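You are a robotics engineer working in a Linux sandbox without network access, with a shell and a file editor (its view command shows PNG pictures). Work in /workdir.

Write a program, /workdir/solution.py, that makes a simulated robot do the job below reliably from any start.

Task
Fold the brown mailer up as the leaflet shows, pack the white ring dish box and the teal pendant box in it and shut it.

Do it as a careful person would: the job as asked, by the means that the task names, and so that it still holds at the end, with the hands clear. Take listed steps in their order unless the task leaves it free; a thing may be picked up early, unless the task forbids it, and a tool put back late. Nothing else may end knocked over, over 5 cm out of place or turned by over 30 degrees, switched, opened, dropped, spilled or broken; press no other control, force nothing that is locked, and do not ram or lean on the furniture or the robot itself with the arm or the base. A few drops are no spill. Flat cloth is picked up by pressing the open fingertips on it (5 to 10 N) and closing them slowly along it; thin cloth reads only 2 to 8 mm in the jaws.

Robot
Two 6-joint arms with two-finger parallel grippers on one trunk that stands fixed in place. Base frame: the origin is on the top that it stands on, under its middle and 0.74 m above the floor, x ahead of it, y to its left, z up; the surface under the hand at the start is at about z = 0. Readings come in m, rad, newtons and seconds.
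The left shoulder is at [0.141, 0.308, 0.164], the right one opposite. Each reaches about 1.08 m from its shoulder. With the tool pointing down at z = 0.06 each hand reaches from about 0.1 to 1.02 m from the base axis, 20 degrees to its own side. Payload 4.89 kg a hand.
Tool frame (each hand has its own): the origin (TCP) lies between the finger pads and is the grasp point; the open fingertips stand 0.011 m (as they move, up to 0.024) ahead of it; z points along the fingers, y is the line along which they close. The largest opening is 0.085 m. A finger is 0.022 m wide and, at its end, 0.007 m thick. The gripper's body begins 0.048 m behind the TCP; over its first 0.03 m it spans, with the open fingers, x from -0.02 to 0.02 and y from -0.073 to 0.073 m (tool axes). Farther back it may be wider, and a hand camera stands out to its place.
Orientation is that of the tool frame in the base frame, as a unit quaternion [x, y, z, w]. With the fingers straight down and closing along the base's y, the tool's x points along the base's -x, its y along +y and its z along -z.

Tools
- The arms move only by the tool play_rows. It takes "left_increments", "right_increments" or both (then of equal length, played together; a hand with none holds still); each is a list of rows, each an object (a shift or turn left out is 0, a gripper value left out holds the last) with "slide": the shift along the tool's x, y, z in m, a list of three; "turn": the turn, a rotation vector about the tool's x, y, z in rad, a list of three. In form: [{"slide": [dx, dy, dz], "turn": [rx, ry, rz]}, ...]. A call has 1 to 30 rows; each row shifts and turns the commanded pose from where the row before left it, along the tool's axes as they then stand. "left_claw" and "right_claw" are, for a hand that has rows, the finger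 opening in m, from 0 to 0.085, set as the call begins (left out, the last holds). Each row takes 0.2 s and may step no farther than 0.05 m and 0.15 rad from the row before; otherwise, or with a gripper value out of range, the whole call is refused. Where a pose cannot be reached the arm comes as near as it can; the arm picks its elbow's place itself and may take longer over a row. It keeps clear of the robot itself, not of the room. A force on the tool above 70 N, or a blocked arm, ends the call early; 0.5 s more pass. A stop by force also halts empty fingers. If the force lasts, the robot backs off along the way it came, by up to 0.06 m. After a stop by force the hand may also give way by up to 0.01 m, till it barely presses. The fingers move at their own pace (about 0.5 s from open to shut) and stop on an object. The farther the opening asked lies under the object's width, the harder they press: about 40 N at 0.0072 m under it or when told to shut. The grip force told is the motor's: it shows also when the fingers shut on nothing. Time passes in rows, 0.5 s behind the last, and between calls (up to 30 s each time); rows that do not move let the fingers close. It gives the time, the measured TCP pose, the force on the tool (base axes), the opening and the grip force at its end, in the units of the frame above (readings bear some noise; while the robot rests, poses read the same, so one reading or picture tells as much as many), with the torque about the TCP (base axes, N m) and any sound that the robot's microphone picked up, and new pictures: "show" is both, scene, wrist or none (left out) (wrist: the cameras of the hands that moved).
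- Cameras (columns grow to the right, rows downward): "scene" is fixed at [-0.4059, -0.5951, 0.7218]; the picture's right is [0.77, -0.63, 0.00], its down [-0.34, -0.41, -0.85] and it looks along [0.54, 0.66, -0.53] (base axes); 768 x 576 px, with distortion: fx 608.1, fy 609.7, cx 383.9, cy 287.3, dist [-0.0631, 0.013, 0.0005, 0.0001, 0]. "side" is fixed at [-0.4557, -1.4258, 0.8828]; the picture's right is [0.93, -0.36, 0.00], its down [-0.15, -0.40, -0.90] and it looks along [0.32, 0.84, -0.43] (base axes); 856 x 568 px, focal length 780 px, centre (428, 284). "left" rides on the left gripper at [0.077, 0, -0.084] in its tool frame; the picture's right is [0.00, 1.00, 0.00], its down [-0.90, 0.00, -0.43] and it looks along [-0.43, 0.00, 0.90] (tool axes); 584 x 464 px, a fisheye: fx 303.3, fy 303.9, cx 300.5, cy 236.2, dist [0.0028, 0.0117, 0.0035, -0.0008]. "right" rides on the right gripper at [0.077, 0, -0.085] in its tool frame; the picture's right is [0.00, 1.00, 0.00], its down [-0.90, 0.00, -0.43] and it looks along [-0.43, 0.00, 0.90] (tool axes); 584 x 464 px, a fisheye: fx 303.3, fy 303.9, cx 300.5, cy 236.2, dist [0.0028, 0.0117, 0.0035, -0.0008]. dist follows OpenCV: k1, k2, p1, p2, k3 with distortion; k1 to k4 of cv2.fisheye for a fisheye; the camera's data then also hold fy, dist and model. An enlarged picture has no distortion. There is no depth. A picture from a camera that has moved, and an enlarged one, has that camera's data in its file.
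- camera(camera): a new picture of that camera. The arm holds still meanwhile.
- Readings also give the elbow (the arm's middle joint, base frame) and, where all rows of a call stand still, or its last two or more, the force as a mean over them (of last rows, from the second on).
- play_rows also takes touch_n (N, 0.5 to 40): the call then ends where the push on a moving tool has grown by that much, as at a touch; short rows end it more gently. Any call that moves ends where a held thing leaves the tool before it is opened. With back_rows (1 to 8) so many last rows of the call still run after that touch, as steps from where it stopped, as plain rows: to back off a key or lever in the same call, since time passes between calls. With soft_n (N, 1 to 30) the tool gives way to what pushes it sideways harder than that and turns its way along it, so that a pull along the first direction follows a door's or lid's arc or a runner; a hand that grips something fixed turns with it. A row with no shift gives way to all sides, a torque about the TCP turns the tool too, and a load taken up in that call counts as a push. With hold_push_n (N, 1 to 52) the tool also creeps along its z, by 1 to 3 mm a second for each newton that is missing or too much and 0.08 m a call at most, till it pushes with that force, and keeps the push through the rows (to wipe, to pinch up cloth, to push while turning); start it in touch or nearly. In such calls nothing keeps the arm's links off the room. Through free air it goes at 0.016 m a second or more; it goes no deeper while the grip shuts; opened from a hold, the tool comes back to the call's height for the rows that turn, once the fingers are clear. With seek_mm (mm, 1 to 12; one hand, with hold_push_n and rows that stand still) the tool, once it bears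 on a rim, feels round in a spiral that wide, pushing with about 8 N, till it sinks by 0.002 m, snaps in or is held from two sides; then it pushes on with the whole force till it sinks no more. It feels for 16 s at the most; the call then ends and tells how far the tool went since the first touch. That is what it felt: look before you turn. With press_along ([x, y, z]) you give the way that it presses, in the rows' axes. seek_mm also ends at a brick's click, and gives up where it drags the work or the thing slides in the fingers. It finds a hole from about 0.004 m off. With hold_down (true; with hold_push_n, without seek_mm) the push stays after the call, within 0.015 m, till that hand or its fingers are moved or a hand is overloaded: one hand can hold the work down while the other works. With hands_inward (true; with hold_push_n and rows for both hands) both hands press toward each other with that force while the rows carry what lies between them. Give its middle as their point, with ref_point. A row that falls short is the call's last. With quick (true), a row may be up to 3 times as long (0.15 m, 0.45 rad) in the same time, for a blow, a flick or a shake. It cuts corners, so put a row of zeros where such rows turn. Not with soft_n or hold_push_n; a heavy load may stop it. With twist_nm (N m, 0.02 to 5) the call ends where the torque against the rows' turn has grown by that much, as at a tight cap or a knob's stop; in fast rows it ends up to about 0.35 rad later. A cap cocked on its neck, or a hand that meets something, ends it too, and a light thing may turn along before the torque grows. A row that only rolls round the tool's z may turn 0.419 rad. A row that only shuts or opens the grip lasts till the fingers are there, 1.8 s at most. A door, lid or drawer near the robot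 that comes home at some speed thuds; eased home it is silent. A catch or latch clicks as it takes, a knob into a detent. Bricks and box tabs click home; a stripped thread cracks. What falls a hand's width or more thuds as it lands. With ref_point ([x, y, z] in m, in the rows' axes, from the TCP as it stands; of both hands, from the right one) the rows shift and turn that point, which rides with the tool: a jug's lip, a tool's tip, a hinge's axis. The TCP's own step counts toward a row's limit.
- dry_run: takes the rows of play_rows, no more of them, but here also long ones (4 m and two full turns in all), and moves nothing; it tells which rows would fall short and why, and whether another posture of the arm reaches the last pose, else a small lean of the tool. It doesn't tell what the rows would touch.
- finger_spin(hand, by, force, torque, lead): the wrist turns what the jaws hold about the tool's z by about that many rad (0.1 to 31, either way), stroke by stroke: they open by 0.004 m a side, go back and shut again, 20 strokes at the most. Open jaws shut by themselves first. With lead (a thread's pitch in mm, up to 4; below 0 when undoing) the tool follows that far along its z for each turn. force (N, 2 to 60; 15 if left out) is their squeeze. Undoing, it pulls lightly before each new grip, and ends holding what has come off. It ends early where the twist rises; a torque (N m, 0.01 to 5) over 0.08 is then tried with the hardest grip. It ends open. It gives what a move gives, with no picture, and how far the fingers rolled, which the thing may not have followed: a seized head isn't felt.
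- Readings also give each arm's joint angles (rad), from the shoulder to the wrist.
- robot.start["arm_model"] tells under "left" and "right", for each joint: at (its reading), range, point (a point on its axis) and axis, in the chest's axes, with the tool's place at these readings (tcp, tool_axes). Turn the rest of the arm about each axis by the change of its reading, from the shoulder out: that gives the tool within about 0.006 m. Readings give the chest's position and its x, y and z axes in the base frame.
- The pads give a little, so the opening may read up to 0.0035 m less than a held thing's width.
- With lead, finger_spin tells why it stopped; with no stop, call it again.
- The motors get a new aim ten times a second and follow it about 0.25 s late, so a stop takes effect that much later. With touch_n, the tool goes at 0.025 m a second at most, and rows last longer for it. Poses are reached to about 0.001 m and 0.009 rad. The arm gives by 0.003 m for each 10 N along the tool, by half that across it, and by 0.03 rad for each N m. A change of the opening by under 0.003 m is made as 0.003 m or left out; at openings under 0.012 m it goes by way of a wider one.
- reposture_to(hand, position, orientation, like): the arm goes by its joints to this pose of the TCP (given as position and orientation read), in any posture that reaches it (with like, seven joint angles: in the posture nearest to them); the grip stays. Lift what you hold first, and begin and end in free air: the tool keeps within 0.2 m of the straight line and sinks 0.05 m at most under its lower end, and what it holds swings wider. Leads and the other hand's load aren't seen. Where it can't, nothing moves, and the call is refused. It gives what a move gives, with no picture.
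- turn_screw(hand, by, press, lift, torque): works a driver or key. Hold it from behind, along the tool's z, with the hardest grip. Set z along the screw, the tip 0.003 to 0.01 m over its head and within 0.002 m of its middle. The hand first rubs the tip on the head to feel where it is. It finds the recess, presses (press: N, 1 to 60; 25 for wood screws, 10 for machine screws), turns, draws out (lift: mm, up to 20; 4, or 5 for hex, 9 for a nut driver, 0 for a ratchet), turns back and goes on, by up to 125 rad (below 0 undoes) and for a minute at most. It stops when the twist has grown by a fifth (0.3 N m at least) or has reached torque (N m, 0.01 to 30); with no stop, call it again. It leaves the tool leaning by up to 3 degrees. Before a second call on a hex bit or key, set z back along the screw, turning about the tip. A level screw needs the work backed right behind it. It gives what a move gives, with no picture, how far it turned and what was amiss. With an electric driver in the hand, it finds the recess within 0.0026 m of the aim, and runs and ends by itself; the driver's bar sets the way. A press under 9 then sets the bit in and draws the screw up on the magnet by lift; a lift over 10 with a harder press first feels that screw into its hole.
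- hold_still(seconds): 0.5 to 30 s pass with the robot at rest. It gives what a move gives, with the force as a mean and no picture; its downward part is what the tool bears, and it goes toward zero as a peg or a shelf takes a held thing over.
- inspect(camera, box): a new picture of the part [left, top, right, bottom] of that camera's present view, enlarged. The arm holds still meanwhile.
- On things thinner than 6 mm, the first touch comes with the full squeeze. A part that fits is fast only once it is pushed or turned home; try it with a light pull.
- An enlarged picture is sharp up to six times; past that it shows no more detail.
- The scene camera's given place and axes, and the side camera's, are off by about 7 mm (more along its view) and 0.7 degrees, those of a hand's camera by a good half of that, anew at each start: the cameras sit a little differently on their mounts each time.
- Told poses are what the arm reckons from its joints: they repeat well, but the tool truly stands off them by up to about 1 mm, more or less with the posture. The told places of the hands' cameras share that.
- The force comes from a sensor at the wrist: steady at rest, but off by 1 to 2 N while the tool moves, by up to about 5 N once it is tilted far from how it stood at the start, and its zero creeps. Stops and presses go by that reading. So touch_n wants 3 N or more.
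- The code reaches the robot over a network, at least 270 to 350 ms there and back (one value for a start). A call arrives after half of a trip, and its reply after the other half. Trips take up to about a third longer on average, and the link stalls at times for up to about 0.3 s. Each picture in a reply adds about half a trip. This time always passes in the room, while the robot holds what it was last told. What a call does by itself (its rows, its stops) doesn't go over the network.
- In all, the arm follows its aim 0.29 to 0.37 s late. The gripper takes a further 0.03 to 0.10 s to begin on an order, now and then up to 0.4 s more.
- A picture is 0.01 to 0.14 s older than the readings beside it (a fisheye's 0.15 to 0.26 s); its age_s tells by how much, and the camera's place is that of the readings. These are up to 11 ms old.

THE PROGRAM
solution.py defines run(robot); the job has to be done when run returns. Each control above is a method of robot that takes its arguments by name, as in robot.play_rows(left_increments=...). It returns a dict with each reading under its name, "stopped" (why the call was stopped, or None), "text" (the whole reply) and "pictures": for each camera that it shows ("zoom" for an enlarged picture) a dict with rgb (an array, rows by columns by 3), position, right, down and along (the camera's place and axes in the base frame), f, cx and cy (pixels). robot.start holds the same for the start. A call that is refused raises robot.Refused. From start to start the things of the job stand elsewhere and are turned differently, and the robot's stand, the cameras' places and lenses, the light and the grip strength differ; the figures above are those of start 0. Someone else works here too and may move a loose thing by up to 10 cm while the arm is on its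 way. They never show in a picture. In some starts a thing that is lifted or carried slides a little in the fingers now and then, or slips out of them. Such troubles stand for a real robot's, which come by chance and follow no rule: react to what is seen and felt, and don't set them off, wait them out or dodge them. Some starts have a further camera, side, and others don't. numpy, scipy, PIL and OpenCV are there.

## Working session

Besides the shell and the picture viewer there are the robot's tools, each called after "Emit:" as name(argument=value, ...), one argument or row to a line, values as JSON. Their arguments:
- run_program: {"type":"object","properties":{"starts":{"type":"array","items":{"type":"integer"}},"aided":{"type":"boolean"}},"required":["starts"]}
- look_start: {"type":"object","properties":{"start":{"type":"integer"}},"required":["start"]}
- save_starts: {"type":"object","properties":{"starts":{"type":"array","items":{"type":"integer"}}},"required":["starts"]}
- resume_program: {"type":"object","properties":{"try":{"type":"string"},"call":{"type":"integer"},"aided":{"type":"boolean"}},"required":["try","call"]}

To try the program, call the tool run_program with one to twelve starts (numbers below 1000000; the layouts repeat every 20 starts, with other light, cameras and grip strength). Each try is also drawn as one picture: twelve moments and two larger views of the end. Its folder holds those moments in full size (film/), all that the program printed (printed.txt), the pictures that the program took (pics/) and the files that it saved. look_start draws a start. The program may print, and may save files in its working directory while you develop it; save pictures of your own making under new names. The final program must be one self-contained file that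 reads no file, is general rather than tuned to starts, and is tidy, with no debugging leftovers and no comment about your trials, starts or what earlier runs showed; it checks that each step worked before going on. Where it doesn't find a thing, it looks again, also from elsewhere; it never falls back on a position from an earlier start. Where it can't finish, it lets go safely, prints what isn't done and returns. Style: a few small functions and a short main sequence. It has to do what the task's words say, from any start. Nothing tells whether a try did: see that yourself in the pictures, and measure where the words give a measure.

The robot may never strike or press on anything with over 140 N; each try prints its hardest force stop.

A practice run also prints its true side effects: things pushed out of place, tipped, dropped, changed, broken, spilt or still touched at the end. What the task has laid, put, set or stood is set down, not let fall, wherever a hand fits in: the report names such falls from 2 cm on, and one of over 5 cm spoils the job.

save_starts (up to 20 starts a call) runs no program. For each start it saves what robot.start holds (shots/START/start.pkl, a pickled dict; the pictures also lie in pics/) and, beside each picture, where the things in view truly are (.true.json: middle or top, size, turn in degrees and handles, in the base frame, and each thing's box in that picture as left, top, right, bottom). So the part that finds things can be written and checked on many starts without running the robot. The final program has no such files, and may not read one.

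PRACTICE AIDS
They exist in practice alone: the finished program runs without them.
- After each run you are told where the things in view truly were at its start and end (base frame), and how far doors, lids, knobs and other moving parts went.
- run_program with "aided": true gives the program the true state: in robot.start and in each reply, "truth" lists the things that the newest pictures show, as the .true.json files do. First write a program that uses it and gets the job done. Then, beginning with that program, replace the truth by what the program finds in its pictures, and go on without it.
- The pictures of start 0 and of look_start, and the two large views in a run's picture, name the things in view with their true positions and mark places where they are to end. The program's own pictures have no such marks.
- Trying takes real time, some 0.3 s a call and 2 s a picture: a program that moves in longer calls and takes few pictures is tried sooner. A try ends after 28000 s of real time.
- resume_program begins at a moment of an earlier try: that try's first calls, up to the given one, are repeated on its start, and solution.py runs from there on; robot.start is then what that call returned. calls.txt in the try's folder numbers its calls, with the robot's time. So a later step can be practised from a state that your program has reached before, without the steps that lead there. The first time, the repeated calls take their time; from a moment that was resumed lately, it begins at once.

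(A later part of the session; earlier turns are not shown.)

```bash
cd /workdir/dev && cat steps.py
```

```text
def attempt(trouble, step, *args):
    """Repeats a step till its own check is satisfied."""
    if not any(step(*args) for _ in range(5)):
        raise Failed(trouble)


def survey(arms, scene):
    """find the mailer and the two boxes"""
    arms.go({h: [(np.append(p[:2], 0.38), R)] for h, (p, R) in arms.aim.items()})
    arms.go({h: [mirrored(h, *SURVEYS[0][0])] for h in HANDS})
    pictures = scene.search(("card", *BOXES), HANDS)
    scene.side = 1 if scene.places["card"][1] > 0 else -1
    scene.chart(pictures)


def staging(scene):
    """Where the flat blank is laid so that both hands reach its end flaps, short of the leaflet."""
    if scene.leaflet.axes[0, 1] < 0:
        return np.array((0.24, 0.09 * scene.side, 90 + 90 * scene.side))
    frame = Frame(0, 0.15 * scene.side, -90 - 30 * scene.side)
    return frame.place + (min(scene.spare(frame.point([(u, TUCK_V + TUCK + 36, 0) for u in (-60, 60)])), 0.08), 0, 0)


def station(scene, side):
    """Where the mailer lies while one of its ends is folded; side 0 is the middle."""
    return np.array((np.clip(scene.spare([(0.085, 0, 0)]), 0.2 if side else 0.21, 0.215), 0.117 * side, -90))


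def tow_path(scene, frame):
    """The way from the staging place round the trunk to the first station."""
    x, y, yaw = frame.place
    return frame.glide((max(x, 0.15), y, yaw), (0.19, y, -90), station(scene, -scene.side) + (0.02, 0, 0))


def near(frame, place, distance):
    return np.hypot(*(frame.place - place)[:2]) < distance and abs(wrap(frame.place[2] - place[2])) < 300 * distance


# Taking and moving the boxes

LEANS = ((0, 0), (-15, 0), (15, 0), (-30, 0), (30, 0), (0, -11), (0, 11))
AJAR = 0.072


def grip(colour, place, lift=0, lean=(0, 0)):
    """The pose that holds a box by its long sides, `lift` mm over the table."""
    _, width, height = BOXES[colour]
    return Frame(*place).pose((0, 0, lift + height - 11), 0, lean, opening=width / 1000)


def hand_at(place):
    return "left" if place[1] > 0 else "right"


def best_grip(arms, colour, place, hands, leans=LEANS[:1]):
    """The roomiest way to take a box: its clearance, the hand, the box's place as turned to suit it, and the lean."""
    turned = [place + (0, 0, turn) for turn in range(0, 360, 180 if colour == "white" else 90)]
    ways = [(min(arms.room(**{hand: (grip(colour, p, lift, lean), AJAR)}) for lift in (0, 55)), hand, p, lean)
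            for hand, p, lean in product(hands, turned, leans)]
    return max(ways, key=lambda w: min(w[0], 0.025) + w[0] / 100 - np.abs(w[3]) @ (1, 2) / 4000 + 0.012 * (w[1] == hand_at(place)))


def pick_up(arms, scene, colour, hands, leans=LEANS[:1]):
    """Takes a box once it is seen to lie right between the fingers. Gives the hand and its lean."""
    for _ in range(8):
        room, hand, place, lean = best_grip(arms, colour, scene.places[colour], hands, leans)
        if room < 0:
            break
        arms.rest(*set(hands) - {hand})
        hover = grip(colour, place, 55, lean)
        arms.travel(hand, hover, height=0.11, claw=AJAR)
        if not scene.find(colour, scene.shoot(hand)):
            scene.search([colour], [hand, *set(hands) - {hand}])
        elif np.hypot(*(scene.places[colour] - place)[:2]) < 0.01:
            place = np.append(scene.places[colour][:2], place[2] + wrap(4 * (scene.places[colour][2] - place[2])) / 4)
            low = grip(colour, place, 0, lean)
            arms.move(hand, grip(colour, place, 25, lean), low)
            if match(scene.shoot(hand), box_slabs(colour, place), colour, 14) > 0.75:
                arms.loads[hand] = colour
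                arms.move(hand, low, low, claw=BOXES[colour][1] / 1000 - 0.008)
                return hand, lean
            arms.move(hand, hover)
    raise Missed(f"the {colour} box cannot be reached")


def spare_cells(scene, colour):
    """Where a box is out of the way of the blank, of the hands that fold it and of the other box."""
    frame, first, (other,) = scene.frame(), staging(scene), set(BOXES) - {colour}
    taken = scene.slabs(other, scene.places[other])
    for f in [frame, *frame.glide(first)]:
        taken += mailer_slabs(f.place, {})
    for f in tow_path(scene, frame.at(first)):
        taken += mailer_slabs(f.place, {"back": 60})
    for f in (frame.at(station(scene, side)) for side in (1, -1)):
        taken += mailer_slabs(f.place, {"back": 60}) + [f.point(slab(oblong(580, -15, 15), 1))]
    return ~grown(footprint(taken), 0.08 / CELL) & ~grown(~scene.table, 0.06 / CELL) & (abs(GRID[..., 1]) > 0.15)


def out_of_the_way(arms, scene, colour):
    place = scene.places[colour]
    apart = np.linalg.norm(GRID[spare_cells(scene, colour)][:, :2] - place[:2], axis=1).min(initial=1)
    return apart < 0.01 and best_grip(arms, colour, place, [hand_at(place)])[0] > 0.015


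def within_reach(arms, scene, colour):
    """Tells whether the nearer hand can take a box upright, clear of the folded mailer and of the other box."""
    place, (other,) = scene.places[colour], set(BOXES) - {colour}
    apart = [np.hypot(*(place - scene.places[thing])[:2]) for thing in ("card", other)]
    return apart[0] > 0.16 and apart[1] > 0.1 and best_grip(arms, colour, place, [hand_at(place)])[0] > 0


def park_box(arms, scene, colour):
    """Sets a box down on the nearest spare spot where an upright hand can fetch it later."""
    with suppress(Missed):
        hand, lean = pick_up(arms, scene, colour, HANDS, LEANS)
        cells = sorted(GRID[::3, ::3, :2][spare_cells(scene, colour)[::3, ::3]], key=lambda c: np.hypot(*(c - scene.places[colour][:2])))
        spots = (np.append(cell, yaw) for cell in cells for yaw in (90 * np.sign(cell[1]), 180, 0))
        goal = next((p for p in spots if best_grip(arms, colour, p, [hand_at(p)])[0] > 0.025
                     and arms.room(**{hand: (grip(colour, p, 30, lean), OPEN)}) > 0.02), None)
        if goal is None:
            raise Failed(f"there is no spare spot for the {colour} box")
        arms.move(hand, shifted(arms.aim[hand], z=0.03))
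        arms.travel(hand, grip(colour, goal, 30, lean), grip(colour, goal, 6, lean), height=0.052)
        arms.move(hand, grip(colour, goal, 0, lean), step=0.003)
    hand, arms.loads = min(HANDS, key=lambda h: arms.aim[h][0][2]), {}
    arms.move(hand, arms.aim[hand], claw=AJAR)
    arms.move(hand, shifted(arms.aim[hand], z=0.06))
    return scene.find(colour, scene.shoot(hand)) and out_of_the_way(arms, scene, colour)


def clear_boxes(arms, scene):
    """move the boxes out of the way"""
    for colour in BOXES:
        if not out_of_the_way(arms, scene, colour):
            attempt(f"the {colour} box is still in the way", park_box, arms, scene, colour)
    arms.rest(*HANDS)


# Bringing the blank between the hands

def swing(hinge, out, up, angle, radius):
    """A point on the outer face of a flap that has turned from `out` toward `up`."""
    out, up = np.array(out, float), np.array(up, float)
    return np.array(hinge) + radius * (cos(angle) * out + sin(angle) * up) + CARD / 2 * (sin(angle) * out - cos(angle) * up)


def press(frame, u, v, heading, lean, depth, opening=0.0):
    """Fingertips aimed `depth` mm under the top of the flat card."""
    low = np.abs(tool(heading, lean)[2, :2]) @ [11, 7.5 + 500 * opening]
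    return frame.pose((u, v, CARD - depth + low), heading, lean, opening=opening)


class Bend:
    """One way to bend an end flap of the flat blank up: how the working hand stands and where the other holds the blank."""

    def __init__(self, flap, side, along, lean, heading, away):
        _, (_, out), crease, _ = PANELS[flap]
        self.flap, self.side, self.out, self.length = flap, side, np.array([0, out, 0]), TUCK if flap == "tuck" else WALL
        self.hinge, self.heading, self.lean = np.array([along, out * crease, 1.2]), heading, (lean, 6 * out)
        self.corner = ([11 * np.sign(lean), 25 * out, 0] @ tool(heading))[:2]
        self.spot = along, out * (crease - 92), -90 * out, (away[0], -out * away[1])
        self.holder, self.worker = HANDS[::side]

    def hold(self, frame, depth):
        return press(frame, *self.spot, depth)

    def edge(self, frame, angle, beyond, under=0):
        p = swing(self.hinge, self.out, UP, angle, self.length + beyond) - under * (UP + 0.1 * self.out)
        return frame.pose(p, self.heading, self.lean, self.corner, 0.05)

    def pinch(self, frame, opening=0.0):
        return frame.pose(self.hinge + 27 * (UP + 0.1 * self.out), self.heading, self.lean, opening=opening)

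    def merit(self, arms, scene, goal, enough=0.02):
        """The arms' clearance while they bend the flap and drag it to the goal. Past enough of it, an upright hand counts for more."""
        frame = scene.frame(self.side)
        holding, leaving = self.hold(frame, 0), mirrored(self.holder, 0.45, 0.48, 0.36, 180)
        both = [arms.room(**{self.holder: (hold, 0), self.worker: (work, 0.05)})
                for hold, work in product((holding, leaving), (self.edge(frame, 0, 7), self.pinch(frame, 0.05)))]
        room = min(both + [arms.room(**{self.worker: (self.pinch(f), 0)}) for f in frame.glide(goal, steps=3)])
        return min(room, enough) + room / 50 - abs(self.lean[0]) / 2500


def ear_room(frames, angles):
    """How far the front ears would stay from the robot at these places of the blank and angles of its front wall."""
    return min(gap(raised(f.place, {"front": angle}), np.vstack([POLE, FEET])) for f, angle in product(frames, angles))


def bends(flap, sides=(1, -1), headings=(0, 180)):
    spots = (-34, 0, 34) if flap == "tuck" else (-50, -25, 25, 50)
    aways = ((0, 22), (0, 32), (-20, 18), (20, 18), (-30, 0), (30, 0))
    return [Bend(flap, *choice) for choice in product(sides, spots, (0, -14, 14), headings, aways)]


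def lift_edge(arms, scene, bend, angle):
    """Presses a finger against the edge of a flap and takes it up by friction. Tells whether the edge came along."""
    frame, hand = scene.frame(bend.side), bend.worker
    out = frame.axes @ bend.out
    arms.move(hand, bend.edge(frame, angle, 7, 1.5), bend.edge(frame, angle, -7, 1.2), step=0.005)
    arms.push(hand, -out, 22)
    felt, strain = arms.pose(hand)[0] - bend.edge(frame, angle, 0)[0], arms.aim[hand][0] - arms.pose(hand)[0]
    frame = frame.at(frame.place + felt @ out * out)
    arms.move(hand, *[bend.edge(frame, a, 1000 * strain @ out) for a in np.arange(angle + 4, 53, 4)])
    lifted = arms.force(hand) @ out > 5
    arms.move(hand, bend.edge(frame, 50, 6), bend.edge(frame, 28, 8), step=0.015)
    scene.expect({bend.flap: 20 if lifted else angle}, frame.place)
    return lifted


def pinch_flap(arms, scene, bend):
    """Holds the blank down, bends a flap upright and pinches it. Tells whether the card is in the fingers."""
    frame, angle = scene.frame(bend.side), scene.angles.get(bend.flap, 0)
    hovers = (bend.holder, bend.hold(frame, -40), 0), (bend.worker, bend.edge(frame, angle, 7, -45), 0.05)
    for hand, pose, claw in hovers[::bend.side * scene.side]:
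        arms.travel(hand, pose, height=0.1, claw=claw)
    if not (scene.look(HANDS) and near(frame, scene.places["card"], 0.012)):
        return False
    frame, angle = scene.frame(bend.side), max(scene.angles.get(bend.flap, 0), 0)
    arms.go({bend.holder: [bend.hold(frame, -6)], bend.worker: [bend.edge(frame, angle, 7, -15)]})
    arms.move(bend.holder, bend.hold(frame, 13), step=0.005)
    arms.push(bend.holder, DOWN, 45)
    if angle < 18:
        if not lift_edge(arms, scene, bend, angle):
            return False
        frame, angle = scene.frame(bend.side), 18
    arms.move(bend.worker, bend.edge(frame, angle, 4, 13), step=0.015)
    arms.move(bend.worker, *[bend.edge(frame, a, -2, 13) for a in np.arange(angle + 2, 63, 6)], bend.pinch(frame, 0.05))
    arms.move(bend.worker, *[bend.pinch(frame)] * 3, claw=0)
    return 0.0015 < arms.width(bend.worker) < 0.006


def start_over(arms, scene):
    """Lets the blank go and finds it anew."""
    let_go(arms, 0.09)
    arms.rest(*HANDS[::-scene.side])
    scene.measure(scene.search(["card"], HANDS), scene.angles)


def drag_blank(arms, scene):
    """Drags the blank to its staging place by a flap. Done when it lies there with its front wall creased."""
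    goal, creased = staging(scene), {flap for flap, angle in scene.angles.items() if angle > 15}
    choices = bends("front") + ([] if "tuck" in creased else bends("tuck"))
    ears = min(ear_room([scene.frame()], (20, 35, 55, 85)), ear_room(scene.frame().glide(goal), [85]) + 0.012)
    bend = max(choices, key=lambda b: b.merit(arms, scene, goal, min(ears, 0.02) if b.flap == "front" else 0.013))
    if not pinch_flap(arms, scene, bend):
        return start_over(arms, scene)
    arms.rest(bend.holder)
    *way, frame = scene.frame(bend.side).glide(goal + 0.016 * rot(z=goal[2]) @ bend.out)
    arms.move(bend.worker, *map(bend.pinch, way + [frame]), step=0.025, turn=0.1)
    arms.move(bend.worker, *[bend.pinch(frame)] * 2, *[bend.edge(frame, a, 0, 13) for a in (60, 48, 36)], bend.edge(frame, 36, 0, -35), claw=0.05)
    scene.expect({}, goal)
    if not scene.look([bend.worker], {bend.flap: 44}):
        start_over(arms, scene)
    arms.rest(bend.worker)
    return scene.angles.get("front", 0) > 15 and near(scene.frame(), goal, 0.025)


def on_side_flap(frame, depth):
    return press(frame, -140, 0, 180, (-30, 0), depth, OPEN)


def raise_lid(arms, scene):
    """Pulls the lid up by the tuck flap, tows the blank to the first station and creases the back wall there."""
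    bend = max(bends("tuck", [scene.side], [0]), key=lambda b: b.merit(arms, scene, scene.places["card"]))
    holder, worker = bend.holder, bend.worker

    def pinch(f, angle, pull=0):
        lean, reach = 6 - angle / 8, WALL + LID + pull
        return f.pose((bend.hinge[0], BASE_V + reach * cos(angle) + 27 * sin(lean), 28 + reach * sin(angle)), 0, (bend.lean[0], lean))

    if not pinch_flap(arms, scene, bend):
        return start_over(arms, scene)
    frame = scene.frame()
    arms.travel(holder, frame.pose((0, -20, 110), 180), height=0.1)
    frame = frame.at(frame.place + (np.clip(0.15 - frame.place[0], 0, 0.06), 0, 0))
    hold = partial(press, frame, 40, -20, 180, (0, -5))
    arms.move(worker, pinch(frame, 0), step=0.025)
    arms.move(holder, hold(-60), hold(-5))
    arms.move(holder, hold(7), step=0.005)
    arms.move(worker, *[pinch(frame, a, a / 30) for a in range(6, 67, 6)], pinch(frame, 57))
    arms.move(holder, hold(-70))
    scene.expect({"back": 55, "tuck": 35}, frame.place)
    arms.rest(holder)
    *way, frame = tow_path(scene, frame)
    arms.move(worker, *[pinch(f, 57) for f in way + [frame]], step=0.025, turn=0.1)
    scene.expect({}, frame.place - (0.026, 0, 0))
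    arms.travel(holder, on_side_flap(scene.frame(), -90), height=0.12, claw=OPEN)
    if not scene.look([holder], {"base": 14, "back": 29, "lid": 3, "tuck": 46}):
        raise Failed("the blank did not come along to the station")
    arms.move(holder, on_side_flap(scene.frame(), -15))
< truncated lines 293-333 >
...y([u, v, np.clip(z - 15, 2, hinge[2] + reach)])


def fold_back_wall(arms, scene):
    """Pushes the back wall far past upright by the lid and holds it, so that it springs back to upright."""
    frame = scene.frame()

    def at(angle):
        reach = np.interp(angle, (110, 134, 146), (115, 95, 58))
        return frame.pose(shove((5, BASE_V, 1.5), (0, 1, 0), angle, WALL + LID + 3, reach), -90, (0, 8), (11, 0))

    farthest = max(spot(scene.angles, "tuck", 0, v)[1] for v in (TUCK_V, TUCK_V + TUCK))
    behind = frame.pose((5, farthest + 14, 130), -90, (0, 2), (11, 0))
    arms.travel(frame.worker, shifted(behind, z=0.1), behind, height=0.24, claw=0)
    arms.move(frame.worker, *map(at, (62, 75, 90, 100, 110, 122, 134, 140, 146)), step=0.02)
    arms.wait(20)
    arms.move(frame.worker, *map(at, (134, 122, 110, 90, 68)))
    return check(arms, scene, frame.side, {"back": 85, "lid": 6, "tuck": 16})["back"] > 78


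def fold_front_wall(arms, scene):
    frame = scene.frame()

    def at(angle):
        return frame.pose(shove((25, -BASE_V, 1.5), (0, -1, 0), angle, WALL, 45), -90, corner=(-11, 0))

    before = frame.pose((25, -BASE_V - WALL * cos(scene.angles["front"]) - 7, 10), -90, corner=(-11, 0))
    arms.travel(frame.worker, shifted(before, z=0.1), before, height=0.13)
    arms.move(frame.worker, *map(at, (45, 60, 75, 90, 104, 118, 131, 144)), step=0.01)
    arms.wait(20)
    arms.move(frame.worker, *map(at, (130, 110, 90, 65)), shifted(at(65), z=0.05))
    return check(arms, scene, frame.side, {"front": 85})["front"] > 78


def fold_walls(arms, scene):
    """fold the front and back walls up"""
    attempt("the back wall does not stay up", fold_back_wall, arms, scene)
    attempt("the front wall does not stay up", fold_front_wall, arms, scene)


def fold_ear(arms, scene, side, end):
    """Sweeps the back (end 1) or front (end -1) ear round till it lies against its wall."""
    frame, name = scene.frame(side), of(side, "back ear" if end > 0 else "front ear")

    def at(angle, radius=34, z=5):
        if end > 0:
            heading, lean = -90, (np.interp(angle, (90, 165), (47, 36)) - 0.4 * (radius - 34), np.interp(angle, (20, 165), (-2, -20)))
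            z = max(z, np.interp(angle, (-17, -4), (32, 5)))
        else:
            heading, lean = np.interp(angle, (50, 100), (-70, -90)), (27, 0)
        R = tool(heading, lean)
        corner = np.clip(-4 * ([sin(angle), end * cos(angle), 0] @ R)[:2], -1, 1) * (11, 7.5)
        low = z + np.abs(R[2, :2]) @ (11, 7.5) + R[2, :2] @ corner
        return frame.pose(swing((EAR_U, end * BASE_V, low), (1, 0, 0), (0, -end, 0), angle, radius), heading, lean, corner)

    first = np.clip(scene.angles[name] - 12, -40, -12)
    arms.travel(frame.worker, at(first / 2, 70, 70), at(first, 68, 8), height=0.14, claw=0)
    arms.move(frame.worker, *map(at, (first - 8, *range(-5, 161, 15))), step=0.012)
    arms.wait(4)
    arms.move(frame.worker, *map(at, range(140, 50, -20)), at(30, 72), at(20, 80, 70))
    return check(arms, scene, side, {name: 90, "back" if end > 0 else "front": 80})[name] > 75


def square_wall(arms, scene, side, wall):
    """Pushes a wall that leans out upright again: the front one by its corner, the back one by the lid's wing."""
    if scene.angles[wall] < 83:
        frame = scene.frame(side)
        u, z, far, close, corner = (112, 120, 105, 43, 11) if wall == "back" else (76, 45, -74, -50, -11)
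        before, after = (frame.pose((u, v, z), -90, (20, 2), (corner, 0)) for v in (far, close))
        aside = before[0] + frame.axes @ (0.045, 0, 0.03), before[1]
        arms.travel(frame.worker, aside, before, height=0.13)
        arms.move(frame.worker, after, after, before, aside, step=0.015)
        check(arms, scene, side, {wall: 85})
    return scene.angles[wall] > 78


def raise_side(arms, scene, side):
    """Lifts a side flap by its edge, which creases the outer wall at its foot and at its top."""
    frame = scene.frame(side)

    def edge(angle, beyond, under=0):
        p = swing((BASE_U, -3, 1.2), (1, 0, 0), UP, angle, (EDGE_U - BASE_U) * cos(min(0.85 * angle, 22)) + beyond)
        return frame.pose(p - np.array([0.1, 0, 1]) * under, -90, (np.interp(angle, (55, 95), (6, 20)), 0), (0, -25), 0.05)

    arms.travel(frame.worker, edge(0, 7, -40), edge(0, 7, -15), claw=0.05)
    arms.move(frame.worker, edge(0, 7, 1), edge(0, -3, 1), step=0.005)
    into = -3 - np.clip((10 - arms.force(frame.worker) @ frame.axes[:, 0]) / 2.5, -3, 5)
    arms.move(frame.worker, edge(0, into, 1), *[edge(a, into) for a in (*range(2, 27, 2), *range(30, 51, 4), *range(55, 101, 5))])
    arms.move(frame.worker, *[edge(a, 0) for a in range(90, 49, -10)], edge(50, 0, -40))
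    return check(arms, scene, side, {of(side, "outer"): 40, of(side, "top"): 15, of(side, "inner"): 5})[of(side, "outer")] > 22


def on_side(frame, z=35, u=85):
    return frame.pose((u, -6, z), -90)


def roll_side(arms, scene, side):
    """Rolls the inner wall over the ears, pinches the two walls together and presses the tabs into their slots."""
    frame = scene.frame(side)
    hand = frame.worker

    def push(outer, top, inner, lean=20, away=0, rise=0):
        tip = np.interp(outer + top + inner + lean, (170, 190), (27.5, 20))
        p = spot({"outer+": outer, "top+": top, "inner+": inner}, "inner+", INNER_U + tip + 6, -6)
        return frame.pose(p + (away, 0, rise), -90, (lean, 0), (0, tip), 0.04)

    def astride(opening, z):
        return frame.pose((BASE_U + 2.5, -6, z), -90, corner=(0, -500 * opening), opening=opening)

    arms.travel(hand, push(30, 20, 0, 10, 40, 70), push(30, 20, 0, 14, 40), push(30, 20, 0, 20, 10), height=0.15, claw=0.04)
    arms.move(hand, *starmap(push, ((50, 30, 5), (70, 45, 8), (90, 55, 10), (90, 70, 12), (90, 85, 18))), astride(0.04, 28), step=0.01)
    for opening in (0.031, 0.022):
        arms.move(hand, astride(opening, 26), claw=opening)
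    arms.move(hand, *[astride(0.012, 33)] * 2, claw=0)
    arms.move(hand, astride(0.012, 14), step=0.004)
    together = 0.007 < arms.width(hand) < 0.012
    arms.move(hand, arms.pose(hand))
    arms.move(hand, on_side(frame, 30), on_side(frame, 30), on_side(frame, 78), claw=0.03)
    arms.move(hand, *[on_side(frame, z, 83) for z in (78, 72, 56, 56, 75)], claw=0, step=0.005)
    angles = check(arms, scene, side, {of(side, name): 90 for name in ("outer", "top", "inner")})
    return together and angles[of(side, "outer")] > 80


def fold_side(arms, scene, side):
    check(arms, scene, side, {of(side, "back ear"): -5, of(side, "front ear"): -5})
    for end in (1, -1):
        attempt("an ear does not stay in", fold_ear, arms, scene, side, end)
    for wall in ("front", "back"):
        attempt(f"the {wall} wall leans out", square_wall, arms, scene, side, wall)
    attempt("a side wall could not be raised", raise_side, arms, scene, side)
    attempt("a side wall does not lock", roll_side, arms, scene, side)


def tow(arms, scene, side, goal):
    """Slides the mailer to a station by its pinched side wall, which the hand goes on holding down."""
    *way, frame = scene.frame(side).glide(goal)
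    arms.move(frame.worker, *map(on_side, way + [frame]), on_side(frame, 30), step=0.025)
    scene.expect({}, goal)


def fold_sides(arms, scene):
    """fold the ears in and roll the side walls over them"""
    side = -scene.side
    frame = scene.frame(side)
    on_base = partial(press, frame, -58, -15, -90, (0, 0))
    arms.travel(frame.holder, on_base(-90), on_base(-6), height=0.11)
    arms.move(frame.holder, on_base(12), step=0.005)
    arms.move(frame.worker, shifted(arms.aim[frame.worker], z=0.025), shifted(arms.aim[frame.worker], y=-0.04 * side, z=0.08))
    fold_side(arms, scene, side)
    frame = scene.frame(side)
    arms.travel(frame.worker, on_side(frame, 85), on_side(frame), height=0.11, claw=0.035)
    arms.move(frame.holder, on_base(-90), frame.pose((-100, -30, 150), -90))
    arms.move(frame.worker, *[on_side(frame)] * 3, claw=0)
    tow(arms, scene, side, station(scene, -side))
    fold_side(arms, scene, -side)
    arms.move(frame.holder, shifted(arms.aim[frame.holder], y=0.117 * side))
    tow(arms, scene, side, station(scene, 0))
    scene.holder = frame.worker


def fold_wing(arms, scene, side):
    """Sweeps a wing of the upright lid round till it nearly lies against the lid."""
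    frame, lid_v = scene.frame(side), spot(scene.angles, "lid", 0, 165)[1] + 6

    def at(angle, radius=38, give=1):
        lean = (28, np.interp(angle, (30, 150), (2, -18)))
        corner = np.clip(-4 * ([sin(angle), cos(angle), 0] @ tool(-90, lean))[:2], -1, 1) * (11, 7.5)
        hinge = (WING_U, lid_v + give * np.interp(angle, (0, 20, 100, 170), (0, -9, 0, 10)), 113)
        return frame.pose(swing(hinge, (1, 0, 0), (0, -1, 0), angle, radius), -90, lean, corner)

    arms.travel(frame.worker, at(-14, 80), height=0.13, claw=0)
    arms.move(frame.worker, *map(at, (-25, 0, 20, *range(40, 161, 15))), step=0.012)
    arms.wait(5)
    arms.move(frame.worker, *[at(a, give=0) for a in range(150, 50, -20)], at(30, 80, 0))
    return check(arms, scene, side, {of(side, "wing"): 100, "lid": 8})[of(side, "wing")] > 90


def release(arms, scene):
    """Takes the hand that holds the mailer off its side wall."""
    if scene.holder:
        hand, scene.holder = scene.holder, None
        held, outward = arms.aim[hand], np.sign(ARM_BASE[hand][1])
        away = shifted(held, z=0.045), shifted(held, x=-0.02, y=0.09 * outward, z=0.075)
        arms.move(hand, held, held, *away, claw=min(max(arms.width(hand), 0.03), OPEN))


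def hold_top(arms, scene, hand):
    """Lets this hand take a fresh hold of the mailer, with open fingers on the top of its side wall, and the other let go."""
    frame = scene.frame(1 if hand == "right" else -1)
    over, onto = (frame.pose((81, 0, z), 0, (20, 0), (-11, 0), OPEN) for z in (76, 55))
    if scene.holder != hand:
        arms.travel(hand, frame.pose((135, -20, 110), 0, (15, 0)), over, height=0.13, claw=OPEN)
    arms.move(hand, over, onto, step=0.005)
    if scene.holder != hand:
        release(arms, scene)
    scene.holder = hand


def fold_wings(arms, scene):
    """fold the lid's wings in"""
    check(arms, scene, scene.side, {})
    attempt("a wing does not stay in", fold_wing, arms, scene, scene.side)
    hold_top(arms, scene, scene.frame().worker)
    check(arms, scene, -scene.side, {})
    attempt("a wing does not stay in", fold_wing, arms, scene, -scene.side)


# Packing and shutting

def pack_box(arms, scene, colour, floor):
    """Brings a box in over the front wall, past the lid's wing, and sets it down `floor` mm over the table."""
    if not within_reach(arms, scene, colour):
        release(arms, scene)
        arms.rest(*HANDS)
        attempt(f"the {colour} box cannot be reached", park_box, arms, scene, colour)
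    hand = hand_at(scene.places[colour])
    side = 1 if hand == "right" else -1
    hold_top(arms, scene, OTHER[hand])
    check(arms, scene, side, {})
    frame = scene.frame(side)

    def at(u, v, lift):
        return grip(colour, (*frame.point((u, v, 0))[:2], bearing(frame.axes[:, 0])), lift)

    with suppress(Missed):
        pick_up(arms, scene, colour, [hand])
        arms.move(hand, shifted(arms.aim[hand], z=0.03))
        arms.travel(hand, at(190, -40, 30), at(150, -62, 80), at(0, -62, 78), at(0, 0, 72), at(0, 0, 40), height=0.052)
        for lift in range(floor + 12, floor - 1, -4):
            if arms.force(hand)[2] < 8:
                arms.move(hand, at(0, 0, lift), step=0.008)
    here, arms.loads = shifted(arms.pose(hand), z=0.002), {}
    arms.move(hand, here, here, claw=BOXES[colour][1] / 1000 + 0.005)
    if np.hypot(*(here[0] - frame.origin)[:2]) < 0.15:
        arms.move(hand, (np.append(here[0][:2], at(0, 0, 65)[0][2]), here[1]), at(0, -62, 68), at(150, -62, 78), step=0.02)
    check(arms, scene, side, {"lid": 8})
    if scene.holds(hand, colour, floor):
        scene.places[colour] = scene.places["card"]
        return True
    release(arms, scene)
    arms.rest(*HANDS)
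    scene.search([colour], HANDS)
    return False


def pack_boxes(arms, scene):
    """pack the white box and the teal box"""
    attempt("the white box is not in the mailer", pack_box, arms, scene, "white", 3)
    attempt("the teal box is not in the mailer", pack_box, arms, scene, "teal", 23)


def tuck_lid(arms, scene, side):
    """Folds the tuck flap over with one fingertip, steers it in behind the front wall and presses the lid home."""
    frame, back, tuck = scene.frame(side), scene.angles["back"], scene.angles["tuck"]
    hand, lid = frame.worker, back + scene.angles["lid"]

    def at(lid, tuck):
        v, corner = (TUCK_V + TUCK, 5) if lid + tuck < 175 else (TUCK_V + TUCK - 16, -11)
        return frame.pose(spot({"back": back, "lid": lid - back, "tuck": tuck}, "tuck", 5, v), -90, (0, 5), (corner, 0))

    def push(lid):
        return frame.pose(spot({"back": back, "lid": lid - back}, "lid", 5, TUCK_V - 12), -90, corner=(11, 0))

    arms.travel(hand, shifted(at(lid, tuck), z=0.03), shifted(at(lid, tuck), z=0.005), height=0.27, claw=0)
    for way in (((lid, tuck), (lid + 3, 25), (lid + 6, 40), (94, 55), (98, 70), (104, 85)),
                ((116, 88), (128, 88), (140, 86), (150, 83), (160, 77), (170, 66)),
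                ((160, 82), (150, 90), (140, 97), (139, 109)), ((143, 110), (148, 110), (152, 108), (156, 106))):
        arms.move(hand, *starmap(at, way), step=0.01)
    away = arms.aim[hand][0] + frame.axes @ (0, -0.012, 0), arms.aim[hand][1]
    arms.move(hand, away, shifted(away, z=0.06), push(145))
    arms.move(hand, *map(push, (156, 162, 168, 174, 180, 185)), step=0.008)
    arms.wait(5)
    arms.move(hand, push(176), shifted(push(180), z=0.08))
    angles = check(arms, scene, side, {"back": 90, "lid": 91, "tuck": 88}, VIEWS[::-1])
    return angles["back"] + angles["lid"] > 174


def shut_mailer(arms, scene):
    """shut the mailer"""
    attempt("the lid does not stay shut", tuck_lid, arms, scene, 1 if scene.holder == "left" else -1)


def let_go(arms, height):
    """Sets down what is carried, opens the fingers and lifts both hands clear."""
    for hand in HANDS:
        with suppress(Failed):
            if arms.loads.pop(hand, None):
                arms.move(hand, (np.append(arms.aim[hand][0][:2], 0.025), arms.aim[hand][1]), touch_n=6)
        with suppress(Failed):
            p, R = arms.aim[hand]
            arms.move(hand, (p, R), (p, R), (np.append(p[:2], max(p[2], height)), R), claw=min(arms.width(hand) + 0.03, OPEN))


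STEPS = (survey, clear_boxes, bring_blank, fold_walls, fold_sides, fold_wings, pack_boxes, shut_mailer)


def run(robot):
    arms = Arms(robot)
    scene, to_do = Scene(arms), list(STEPS)
    try:
        while to_do:
            to_do[0](arms, scene)
            to_do.pop(0)
    except (Failed, robot.Refused) as trouble:
        print(f"Stopped: {trouble}. Not done: {'; '.join(step.__doc__ for step in to_do)}.")
    let_go(arms, 0.26)
```

```bash
cd /workdir/dev && sed -n 290,336p steps.py; cat dbg.py
```

```text
    if not scene.look([holder], {"base": 14, "back": 29, "lid": 3, "tuck": 46}):
        raise Failed("the blank did not come along to the station")
    arms.move(holder, on_side_flap(scene.frame(), -15))
    arms.move(holder, on_side_flap(scene.frame(), 12), step=0.005)
    arms.move(worker, *[pinch(frame, a, (a - 50) / 5) for a in range(64, 114, 7)])
    arms.move(worker, *[pinch(frame, a, (a - 50) / 5) for a in range(104, 57, -9)])
    arms.move(worker, *[pinch(frame, 58)] * 2, shifted(pinch(frame, 58), z=0.06), claw=0.04)
    if check(arms, scene, scene.side, {"base": 1, "back": 47, "lid": 6, "tuck": 16})["back"] < 25:
        raise Failed("the back wall took no crease")
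    return True


def bring_blank(arms, scene):
    """bring the blank between the hands"""
    attempt("the blank could not be dragged into place", drag_blank, arms, scene)
    attempt("the tuck flap could not be gripped", raise_lid, arms, scene)


# Folding

VIEWS = (((165, 60, 215), -90, (10, 0)), ((150, 35, 175), 90, (10, 15)))


def check(arms, scene, side, expected, views=VIEWS):
    """Looks at the mailer over one end, if need be from a second place, and gives its crease angles."""
    frame = scene.frame(side)
    for view in views:
        scene.expect(expected)
        arms.travel(frame.worker, frame.pose(*view), height=0.13, claw=0)
        if scene.look([frame.worker], expected):
            return scene.angles
    raise Failed("the mailer does not look as it should")


def of(side, name):
    return name + ("+" if side > 0 else "-")


def shove(hinge, out, angle, length, reach):
    """Where a fingertip stands that pushes a flap over: behind its edge, past upright on its face."""
    if angle > 90:
        return swing(hinge, out, UP, angle, reach)
    u, v, z = swing(hinge, out, UP, angle, length)
    return np.array([u, v, np.clip(z - 15, 2, hinge[2] + reach)])


def fold_back_wall(arms, scene):


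import pickle, time, traceback, base64, copy
np.set_printoptions(precision=3, suppress=True, linewidth=200)

def note(*a):
    with open("notes.txt", "a") as f:
        print(*a, file=f)

SHORT = {"front wall": "F", "back wall": "B", "lid": "L", "tuck flap": "T"}
LONG = {'F':'front','B':'back','L':'lid','T':'tuck',**{a+k:n+m for a,m in (('r','+'),('l','-')) for k,n in (('fe','front ear'),('be','back ear'),('lw','wing'),('ow','outer'),('wt','top'),('iw','inner'))}}
def truth(r):
    out = {}
    for t in r.get("truth") or []:
        n = t["name"].replace("brown mailer ", "")
        if "now" in t:
            out[SHORT.get(n) or "".join(w[0] for w in n.split())] = t["now"]
        elif n == "brown mailer":
            out["M"] = (*t["centre"], t["yaw"], t.get("tilt"))
        elif n.startswith(("white", "teal")):
            out[n.split()[0]] = (*t["centre"], t["yaw"], t.get("tilt"))
    return out

def where():
    st = [f for f in traceback.extract_stack() if f.filename == traceback.extract_stack()[-1].filename and f.name not in
          ("where", "call", "go", "move", "push", "travel", "wait", "shoot", "look", "<listcomp>", "<genexpr>", "attempt", "run", "staged", "spy_measure", "spy_find", "spy_holds", "keep", "check", "rest")]
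    return f"{st[-1].name}:{st[-1].lineno}" if st else "?"

class Spy:
    """Logs every call."""
    def __init__(self, robot, n0=0):
        self._r, self.start, self.Refused, self.n, self.T, self.said = robot, robot.start, robot.Refused, n0, truth(robot.start), {}
        self.fresh = {}
    def __getattr__(self, name):
        def call(**kw):
            r = getattr(self._r, name)(**kw)
            self.n += 1
            self.T.update(truth(r))
            self.fresh = {**(self.fresh if name == "camera" else {}), **truth(r)}
            new = {k: v for k, v in self.T.items() if (self.said.get(k) != v if isinstance(v, tuple) else abs(self.said.get(k, 0) - v) > 2)}
            self.said.update(new)
            s = " ".join(f"{k}={v}".replace(" ", "") for k, v in sorted(new.items()))
            if name != "camera":
                f = lambda h: f"{h[0].upper() if h + '_increments' in kw else h[0]}{np.round(r[h + '_contact_force']).astype(int).tolist()}w{1000 * r[h + '_grip_width']:.1f}".replace(" ", "")
                extra = [f"{k}:{str(v)[:110]}" for k, v in r.items() if (k in ("stopped", "heard") or "reach" in k) and v]
                note(f"#{self.n} {where()} t={r['t']}", f("left"), f("right"), s, *extra)
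            elif s:
                note(f"#{self.n} cam", s)
            with open("log.pkl", "ab") as fh: pickle.dump((self.n, name, kw, {k: v for k, v in r.items() if k != "pictures"}), fh)
            return r
        return call

def keep(kind, scene, pictures, **more):
    shots = [(p.hand, {**p.shot, "rgb": cv2.imencode(".png", np.uint8(p.shot["rgb"]))[1]}) for p in pictures]
    with open("looks.pkl", "ab") as fh:
        pickle.dump(dict(kind=kind, n=scene.arms.robot.n, where=where(), shots=shots, places=scene.places, angles=scene.angles, mounts=scene.sight.mounts, sureness=scene.sight.sureness,
                         T=scene.arms.robot.fresh, hands={h: (scene.arms.pose(h), scene.arms.width(h)) for h in HANDS}, **more), fh)

_measure, _find, _run = Scene.measure, Scene.find, run
def spy_measure(self, pictures, loose):
    keep("measure", self, pictures, loose=list(loose))
    ok, T = _measure(self, pictures, loose), self.arms.robot.fresh
    if "M" in T:
        M = np.array(T["M"])[[0, 1, 3]]
        e = self.places["card"] - M
        note("   LOOK", where(), ok, np.round([1000 * e[0], 1000 * e[1], wrap(e[2])], 1), *[f"{k}:{self.angles.get(n, 0):.0f}/{T[k]:.0f}" for k, n in LONG.items() if k in T and (n in loose and len(loose) < 6 or abs(self.angles.get(n, 0) - T[k]) > 5)])
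        if OVERRIDE and (not ok or np.hypot(*e[:2]) > .004 or abs(wrap(e[2])) > 2 or any(abs(self.angles.get(n, 0) - T[k]) > (15 if k in "T" or n not in loose else 7) for k, n in LONG.items() if k in T)):
            note("   OVERRIDDEN")
            self.expect({"base": T["M"][4], **{n: T[k] for k, n in LONG.items() if k in T}}, M)
            return True
    else:
        note("   LOOK", where(), ok, self.places["card"], *[f"{k}:{self.angles.get(n, 0):.0f}" for k, n in LONG.items() if n in loose or k in "BFLT"])
    return ok
def spy_find(self, colour, pictures, *a, **k):
    if colour == "card" or len(pictures) < 10: keep("find", self, pictures, colour=colour)
    ok, T = _find(self, colour, pictures, *a, **k), self.arms.robot.T
    note("   FIND", where(), colour, ok, self.places.get(colour), T.get(colour, T.get("M")))
    return ok
def spy_holds(self, hand, colour, floor, _holds=Scene.holds):
    pictures = self.shoot(hand); keep("holds", self, pictures, colour=colour, floor=floor)
    self.shoot = lambda h: pictures
    ok = _holds(self, hand, colour, floor); del self.shoot
    note("   HOLDS", colour, ok, self.arms.robot.T.get(colour))
    return ok
def match(pictures, slabs, colour, *a, _match=match, **k):
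    m = _match(pictures, slabs, colour, *a, **k)
    if m < 0.85 or traceback.extract_stack()[-2].name == "pick_up": note("   match", colour, round(m, 2))
    return m
Scene.measure, Scene.find, Scene.holds = spy_measure, spy_find, spy_holds

def stage(step):
    def staged(arms, scene):
        global RESUME
        if "held" in vars(type(arms.robot._r)): arms.robot._r.scene = scene
        if RESUME:
            if step.__name__ != RESUME["stage"]: return
            st = pickle.loads(base64.b64decode(RESUME["state"])); RESUME = None
            arms.aim, arms.obstacles = st["aim"], st["obstacles"]
            arms.robot.T = {**st["T"], **arms.robot.T} if arms.robot.T else {}
            vars(scene).update(st["scene"]); vars(scene.sight).update(st["sight"])
            scene.leaflet = Frame(*scene.leaflet)
            scene.table = np.unpackbits(scene.table, count=GRID[..., 0].size).reshape(GRID.shape[:2]) > 0
        sc = {k: v for k, v in vars(scene).items() if k not in ("arms", "sight")}
        if sc["table"] is not None: sc["table"], sc["leaflet"] = np.packbits(sc["table"]), sc["leaflet"].place
        pickle.dump(dict(n=arms.robot.n, aim=arms.aim, obstacles=arms.obstacles, scene=sc, sight=vars(scene.sight), T=arms.robot.T), open(f"stage_{step.__name__}.pkl", "wb"))
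        note("== STAGE", step.__name__, arms.robot.n)
        try:
            step(arms, scene)
        except Exception as e:
            note("FAILED", repr(e), [f"{f.name}:{f.lineno}" for f in traceback.extract_tb(e.__traceback__) if f.name not in ("attempt", "<genexpr>")][1:])
            raise Failed(repr(e)[:80])
        if step.__name__ == UNTIL: raise Failed("until")
    staged.__doc__ = step.__name__[:6]
    return staged
STEPS = tuple(map(stage, STEPS))

def run(robot):
    _run(Spy(robot, RESUME["n"] if RESUME else 0))
```

```bash
cd /workdir/dev && OMP_NUM_THREADS=1 timeout 400 python3 m2.py 5 2>&1 | tail -8
```

```text
t 657 pics 57 cpu 59
```

Emit:
run_program(
  starts=[61,62,63,64,66,67,68,69,71,72,73,74],
  aided=true,
)

```text
start 61: the program ran to its end; ended at 701 s after 267 calls; force stops 0; side effects: none; picture: runs/046_start61/film.png
truly, at the start (base frame, m): brown mailer middle [0.107, 0.17, 0.002], turned -126.0 degrees; white ring dish box middle [0.221, -0.137, 0.01], turned -73.0 degrees; brown mailer inside top [0.111, 0.168, 0.003], turned -126.0 degrees; teal pendant box middle [0.042, -0.185, 0.009], turned 106.0 degrees; mailer leaflet middle [0.462, 0.022, 0.133], turned -95.0 degrees; brown mailer tuck flap middle [0.304, 0.027, 0.002], turned to -0.0 degrees (shut 90.0, open 0.0)
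truly, at the end (base frame, m): brown mailer middle [0.214, 0.116, 0.002], turned -90.0 degrees; white ring dish box middle [0.377, -0.326, 0.01], turned 90.0 degrees; brown mailer inside top [0.218, 0.116, 0.003], turned -90.0 degrees; teal pendant box middle [-0.044, -0.161, 0.009], turned 90.0 degrees; brown mailer tuck flap middle [0.266, 0.117, 0.192], turned to 11.8 degrees (shut 90.0, open 0.0); brown mailer left lid wing middle [0.268, 0.216, 0.115], turned to 1.1 degrees (shut 90.0, open 0.0); brown mailer right lid wing middle [0.269, 0.017, 0.115], turned to 0.7 degrees (shut 90.0, open 0.0); brown mailer lid middle [0.269, 0.117, 0.114], turned to -1.3 degrees (shut 90.0, open 0.0); brown mailer left wall top middle [0.214, 0.202, 0.064], turned to 89.3 degrees (shut 90.0, open 0.0); brown mailer right inner wall middle [0.214, 0.011, 0.066], turned to 51.5 degrees (shut 90.0, open 0.0); brown mailer right wall top middle [0.214, -0.016, 0.048], turned to 56.1 degrees (shut 90.0, open 0.0); brown mailer left inner wall middle [0.214, 0.198, 0.033], turned to 90.1 degrees (shut 90.0, open 0.0); brown mailer left outer wall middle [0.214, 0.205, 0.033], turned to 89.5 degrees (shut 90.0, open 0.0); brown mailer left front ear middle [0.184, 0.201, 0.032], turned to 89.4 degrees (shut 90.0, open 0.0); brown mailer left back ear middle [0.244, 0.202, 0.031], turned to 89.4 degrees (shut 90.0, open 0.0); brown mailer right back ear middle [0.244, 0.032, 0.031], turned to 92.0 degrees (shut 90.0, open 0.0)
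truly, parts that move: brown mailer tuck flap turns from 90 (shut) to 0 (open) degrees: -0 at the start, -9.4 to 83.7 on the way, 11.8 at the end; brown mailer left lid wing turns from 90 (shut) to 0 (open) degrees: 0 at the start, 0 to 1.4 on the way, 1.1 at the end; brown mailer left back ear turns from 90 (shut) to 0 (open) degrees: 0 at the start, -17.1 to 150.7 on the way, 89.4 at the end; brown mailer lid turns from 90 (shut) to 0 (open) degrees: -0 at the start, -1.5 to 7.3 on the way, -1.3 at the end; brown mailer back wall turns from 90 (shut) to 0 (open) degrees: -0 at the start, -0 to 143.8 on the way, 89.3 at the end; brown mailer left outer wall turns from 90 (shut) to 0 (open) degrees: -0 at the start, -15.5 to 90.4 on the way, 89.5 at the end; brown mailer left wall top turns from 90 (shut) to 0 (open) degrees: 0 at the start, 0 to 95.5 on the way, 89.3 at the end; brown mailer left inner wall turns from 90 (shut) to 0 (open) degrees: 0 at the start, 0 to 111.3 on the way, 90.1 at the end
Stopped: Failed('a side wall does not lock'). Not done: fold_s; fold_w; pack_b; shut_m.

start 62: the program ran to its end; ended at 681 s after 267 calls; force stops 0; side effects: none; picture: runs/046_start62/film.png
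truly, at the start (base frame, m): brown mailer middle [0.085, 0.219, 0.002], turned -72.0 degrees; white ring dish box middle [0.385, -0.321, 0.01], turned 115.0 degrees; brown mailer inside top [0.089, 0.22, 0.003], turned -72.0 degrees; teal pendant box middle [0.137, -0.196, 0.009], turned 88.0 degrees; mailer leaflet middle [0.499, 0.065, 0.133], turned -82.0 degrees
truly, at the end (base frame, m): brown mailer middle [0.227, -0.001, 0.002], turned -90.0 degrees; white ring dish box middle [0.224, -0.001, 0.013], turned -92.0 degrees; brown mailer inside top [0.231, -0.001, 0.003], turned -90.0 degrees; teal pendant box middle [0.226, -0.001, 0.032], turned -91.0 degrees; brown mailer left wall top middle [0.228, 0.084, 0.063], turned to 92.0 degrees (shut 90.0, open 0.0); brown mailer right wall top middle [0.226, -0.086, 0.064], turned to 90.7 degrees (shut 90.0, open 0.0); brown mailer lid middle [0.227, -0.001, 0.061], turned to 91.5 degrees (shut 90.0, open 0.0); brown mailer left lid wing middle [0.229, 0.073, 0.039], turned to 96.3 degrees (shut 90.0, open 0.0); brown mailer left outer wall middle [0.228, 0.087, 0.033], turned to 89.6 degrees (shut 90.0, open 0.0); brown mailer left inner wall middle [0.228, 0.08, 0.033], turned to 87.3 degrees (shut 90.0, open 0.0); brown mailer left front ear middle [0.198, 0.084, 0.031], turned to 89.5 degrees (shut 90.0, open 0.0); brown mailer left back ear middle [0.256, 0.084, 0.031], turned to 89.5 degrees (shut 90.0, open 0.0); brown mailer right lid wing middle [0.228, -0.074, 0.039], turned to 100.9 degrees (shut 90.0, open 0.0); brown mailer right back ear middle [0.255, -0.087, 0.031], turned to 89.5 degrees (shut 90.0, open 0.0); brown mailer right outer wall middle [0.226, -0.09, 0.033], turned to 89.6 degrees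 (shut 90.0, open 0.0); brown mailer right inner wall middle [0.226, -0.083, 0.033], turned to 88.6 degrees (shut 90.0, open 0.0)
truly, parts that move: brown mailer right lid wing turns from 90 (shut) to 0 (open) degrees: 0 at the start, 0 to 172 on the way, 100.9 at the end; brown mailer right back ear turns from 90 (shut) to 0 (open) degrees: 0 at the start, -17 to 160 on the way, 89.5 at the end; brown mailer lid turns from 90 (shut) to 0 (open) degrees: -0 at the start, -8.4 to 91.5 on the way, 91.5 at the end; brown mailer tuck flap turns from 90 (shut) to 0 (open) degrees: -0 at the start, -8.7 to 106.8 on the way, 88.1 at the end; brown mailer back wall turns from 90 (shut) to 0 (open) degrees: -0 at the start, -0 to 143.8 on the way, 91 at the end; brown mailer right outer wall turns from 90 (shut) to 0 (open) degrees: -0 at the start, -0.2 to 90.4 on the way, 89.6 at the end; brown mailer right wall top turns from 90 (shut) to 0 (open) degrees: 0 at the start, 0 to 99 on the way, 90.7 at the end; brown mailer right inner wall turns from 90 (shut) to 0 (open) degrees: 0 at the start, 0 to 109.7 on the way, 88.6 at the end

start 63: the program ran to its end; ended at 713 s after 275 calls; force stops 0; side effects: none; picture: runs/046_start63/film.png
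truly, at the start (base frame, m): brown mailer middle [0.115, 0.229, 0.002], turned -62.0 degrees; white ring dish box middle [0.032, -0.194, 0.01], turned 59.0 degrees; brown mailer inside top [0.119, 0.23, 0.003], turned -62.0 degrees; teal pendant box middle [0.358, -0.012, 0.009], turned -120.0 degrees; mailer leaflet middle [0.495, 0.316, 0.133], turned -93.0 degrees; brown mailer right lid wing middle [0.308, 0.219, 0.002], turned to 0.0 degrees (shut 90.0, open 0.0); brown mailer right inner wall middle [0.204, 0.063, 0.002], turned to 0.0 degrees (shut 90.0, open 0.0); brown mailer right back ear middle [0.239, 0.172, 0.002], turned to 0.0 degrees (shut 90.0, open 0.0); brown mailer right wall top middle [0.188, 0.093, 0.002], turned to 0.0 degrees (shut 90.0, open 0.0); brown mailer tuck flap middle [0.33, 0.344, 0.002], turned to -0.0 degrees (shut 90.0, open 0.0); brown mailer right outer wall middle [0.172, 0.123, 0.002], turned to -0.0 degrees (shut 90.0, open 0.0); brown mailer left lid wing middle [0.214, 0.395, 0.002], turned to 0.0 degrees (shut 90.0, open 0.0); brown mailer lid middle [0.261, 0.307, 0.002], turned to -0.0 degrees (shut 90.0, open 0.0)
truly, at the end (base frame, m): brown mailer middle [0.224, -0.004, 0.002], turned -88.0 degrees; white ring dish box middle [0.221, -0.002, 0.013], turned -89.0 degrees; brown mailer inside top [0.228, -0.004, 0.003], turned -88.0 degrees; teal pendant box middle [0.223, -0.003, 0.032], turned 3.0 degrees; brown mailer left wall top middle [0.22, 0.081, 0.064], turned to 88.6 degrees (shut 90.0, open 0.0); brown mailer right wall top middle [0.228, -0.09, 0.063], turned to 92.0 degrees (shut 90.0, open 0.0); brown mailer lid middle [0.225, -0.004, 0.061], turned to 91.5 degrees (shut 90.0, open 0.0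); brown mailer left lid wing middle [0.222, 0.068, 0.039], turned to 101.0 degrees (shut 90.0, open 0.0); brown mailer left inner wall middle [0.221, 0.077, 0.033], turned to 90.8 degrees (shut 90.0, open 0.0); brown mailer left outer wall middle [0.22, 0.084, 0.033], turned to 89.6 degrees (shut 90.0, open 0.0); brown mailer left front ear middle [0.191, 0.079, 0.031], turned to 89.4 degrees (shut 90.0, open 0.0); brown mailer left back ear middle [0.249, 0.082, 0.031], turned to 89.5 degrees (shut 90.0, open 0.0); brown mailer right lid wing middle [0.229, -0.077, 0.039], turned to 101.1 degrees (shut 90.0, open 0.0); brown mailer right back ear middle [0.257, -0.088, 0.031], turned to 89.5 degrees (shut 90.0, open 0.0); brown mailer right outer wall middle [0.228, -0.093, 0.033], turned to 89.6 degrees (shut 90.0, open 0.0); brown mailer right inner wall middle [0.228, -0.086, 0.033], turned to 87.3 degrees (shut 90.0, open 0.0)
truly, parts that move: brown mailer right lid wing turns from 90 (shut) to 0 (open) degrees: 0 at the start, 0 to 172 on the way, 101.1 at the end; brown mailer right inner wall turns from 90 (shut) to 0 (open) degrees: 0 at the start, -0.1 to 110.1 on the way, 87.3 at the end; brown mailer right back ear turns from 90 (shut) to 0 (open) degrees: 0 at the start, -14.1 to 157 on the way, 89.5 at the end; brown mailer right wall top turns from 90 (shut) to 0 (open) degrees: 0 at the start, 0 to 99.4 on the way, 92 at the end; brown mailer tuck flap turns from 90 (shut) to 0 (open) degrees: -0 at the start, -9.1 to 106.7 on the way, 88.1 at the end; brown mailer right outer wall turns from 90 (shut) to 0 (open) degrees: -0 at the start, -0 to 90.4 on the way, 89.6 at the end; brown mailer left lid wing turns from 90 (shut) to 0 (open) degrees: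 0 at the start, 0 to 172 on the way, 101 at the end; brown mailer lid turns from 90 (shut) to 0 (open) degrees: -0 at the start, -8.5 to 91.5 on the way, 91.5 at the end

start 64: the program ran to its end; ended at 770 s after 300 calls; force stops 0; side effects: none; picture: runs/046_start64/film.png
truly, at the start (base frame, m): brown mailer middle [0.044, 0.194, 0.002], turned -98.0 degrees; white ring dish box middle [0.184, -0.086, 0.01], turned -138.0 degrees; brown mailer inside top [0.048, 0.194, 0.003], turned -98.0 degrees; teal pendant box middle [0.152, -0.259, 0.009], turned 124.0 degrees; mailer leaflet middle [0.467, 0.12, 0.133], turned -79.0 degrees; brown mailer tuck flap middle [0.285, 0.161, 0.002], turned to -0.0 degrees (shut 90.0, open 0.0); brown mailer left lid wing middle [0.221, 0.271, 0.002], turned to 0.0 degrees (shut 90.0, open 0.0); brown mailer right lid wing middle [0.194, 0.073, 0.002], turned to 0.0 degrees (shut 90.0, open 0.0); brown mailer left back ear middle [0.139, 0.29, 0.002], turned to 0.0 degrees (shut 90.0, open 0.0); brown mailer lid middle [0.208, 0.172, 0.002], turned to -0.0 degrees (shut 90.0, open 0.0); brown mailer left inner wall middle [0.069, 0.38, 0.002], turned to 0.0 degrees (shut 90.0, open 0.0); brown mailer left wall top middle [0.064, 0.347, 0.002], turned to 0.0 degrees (shut 90.0, open 0.0)
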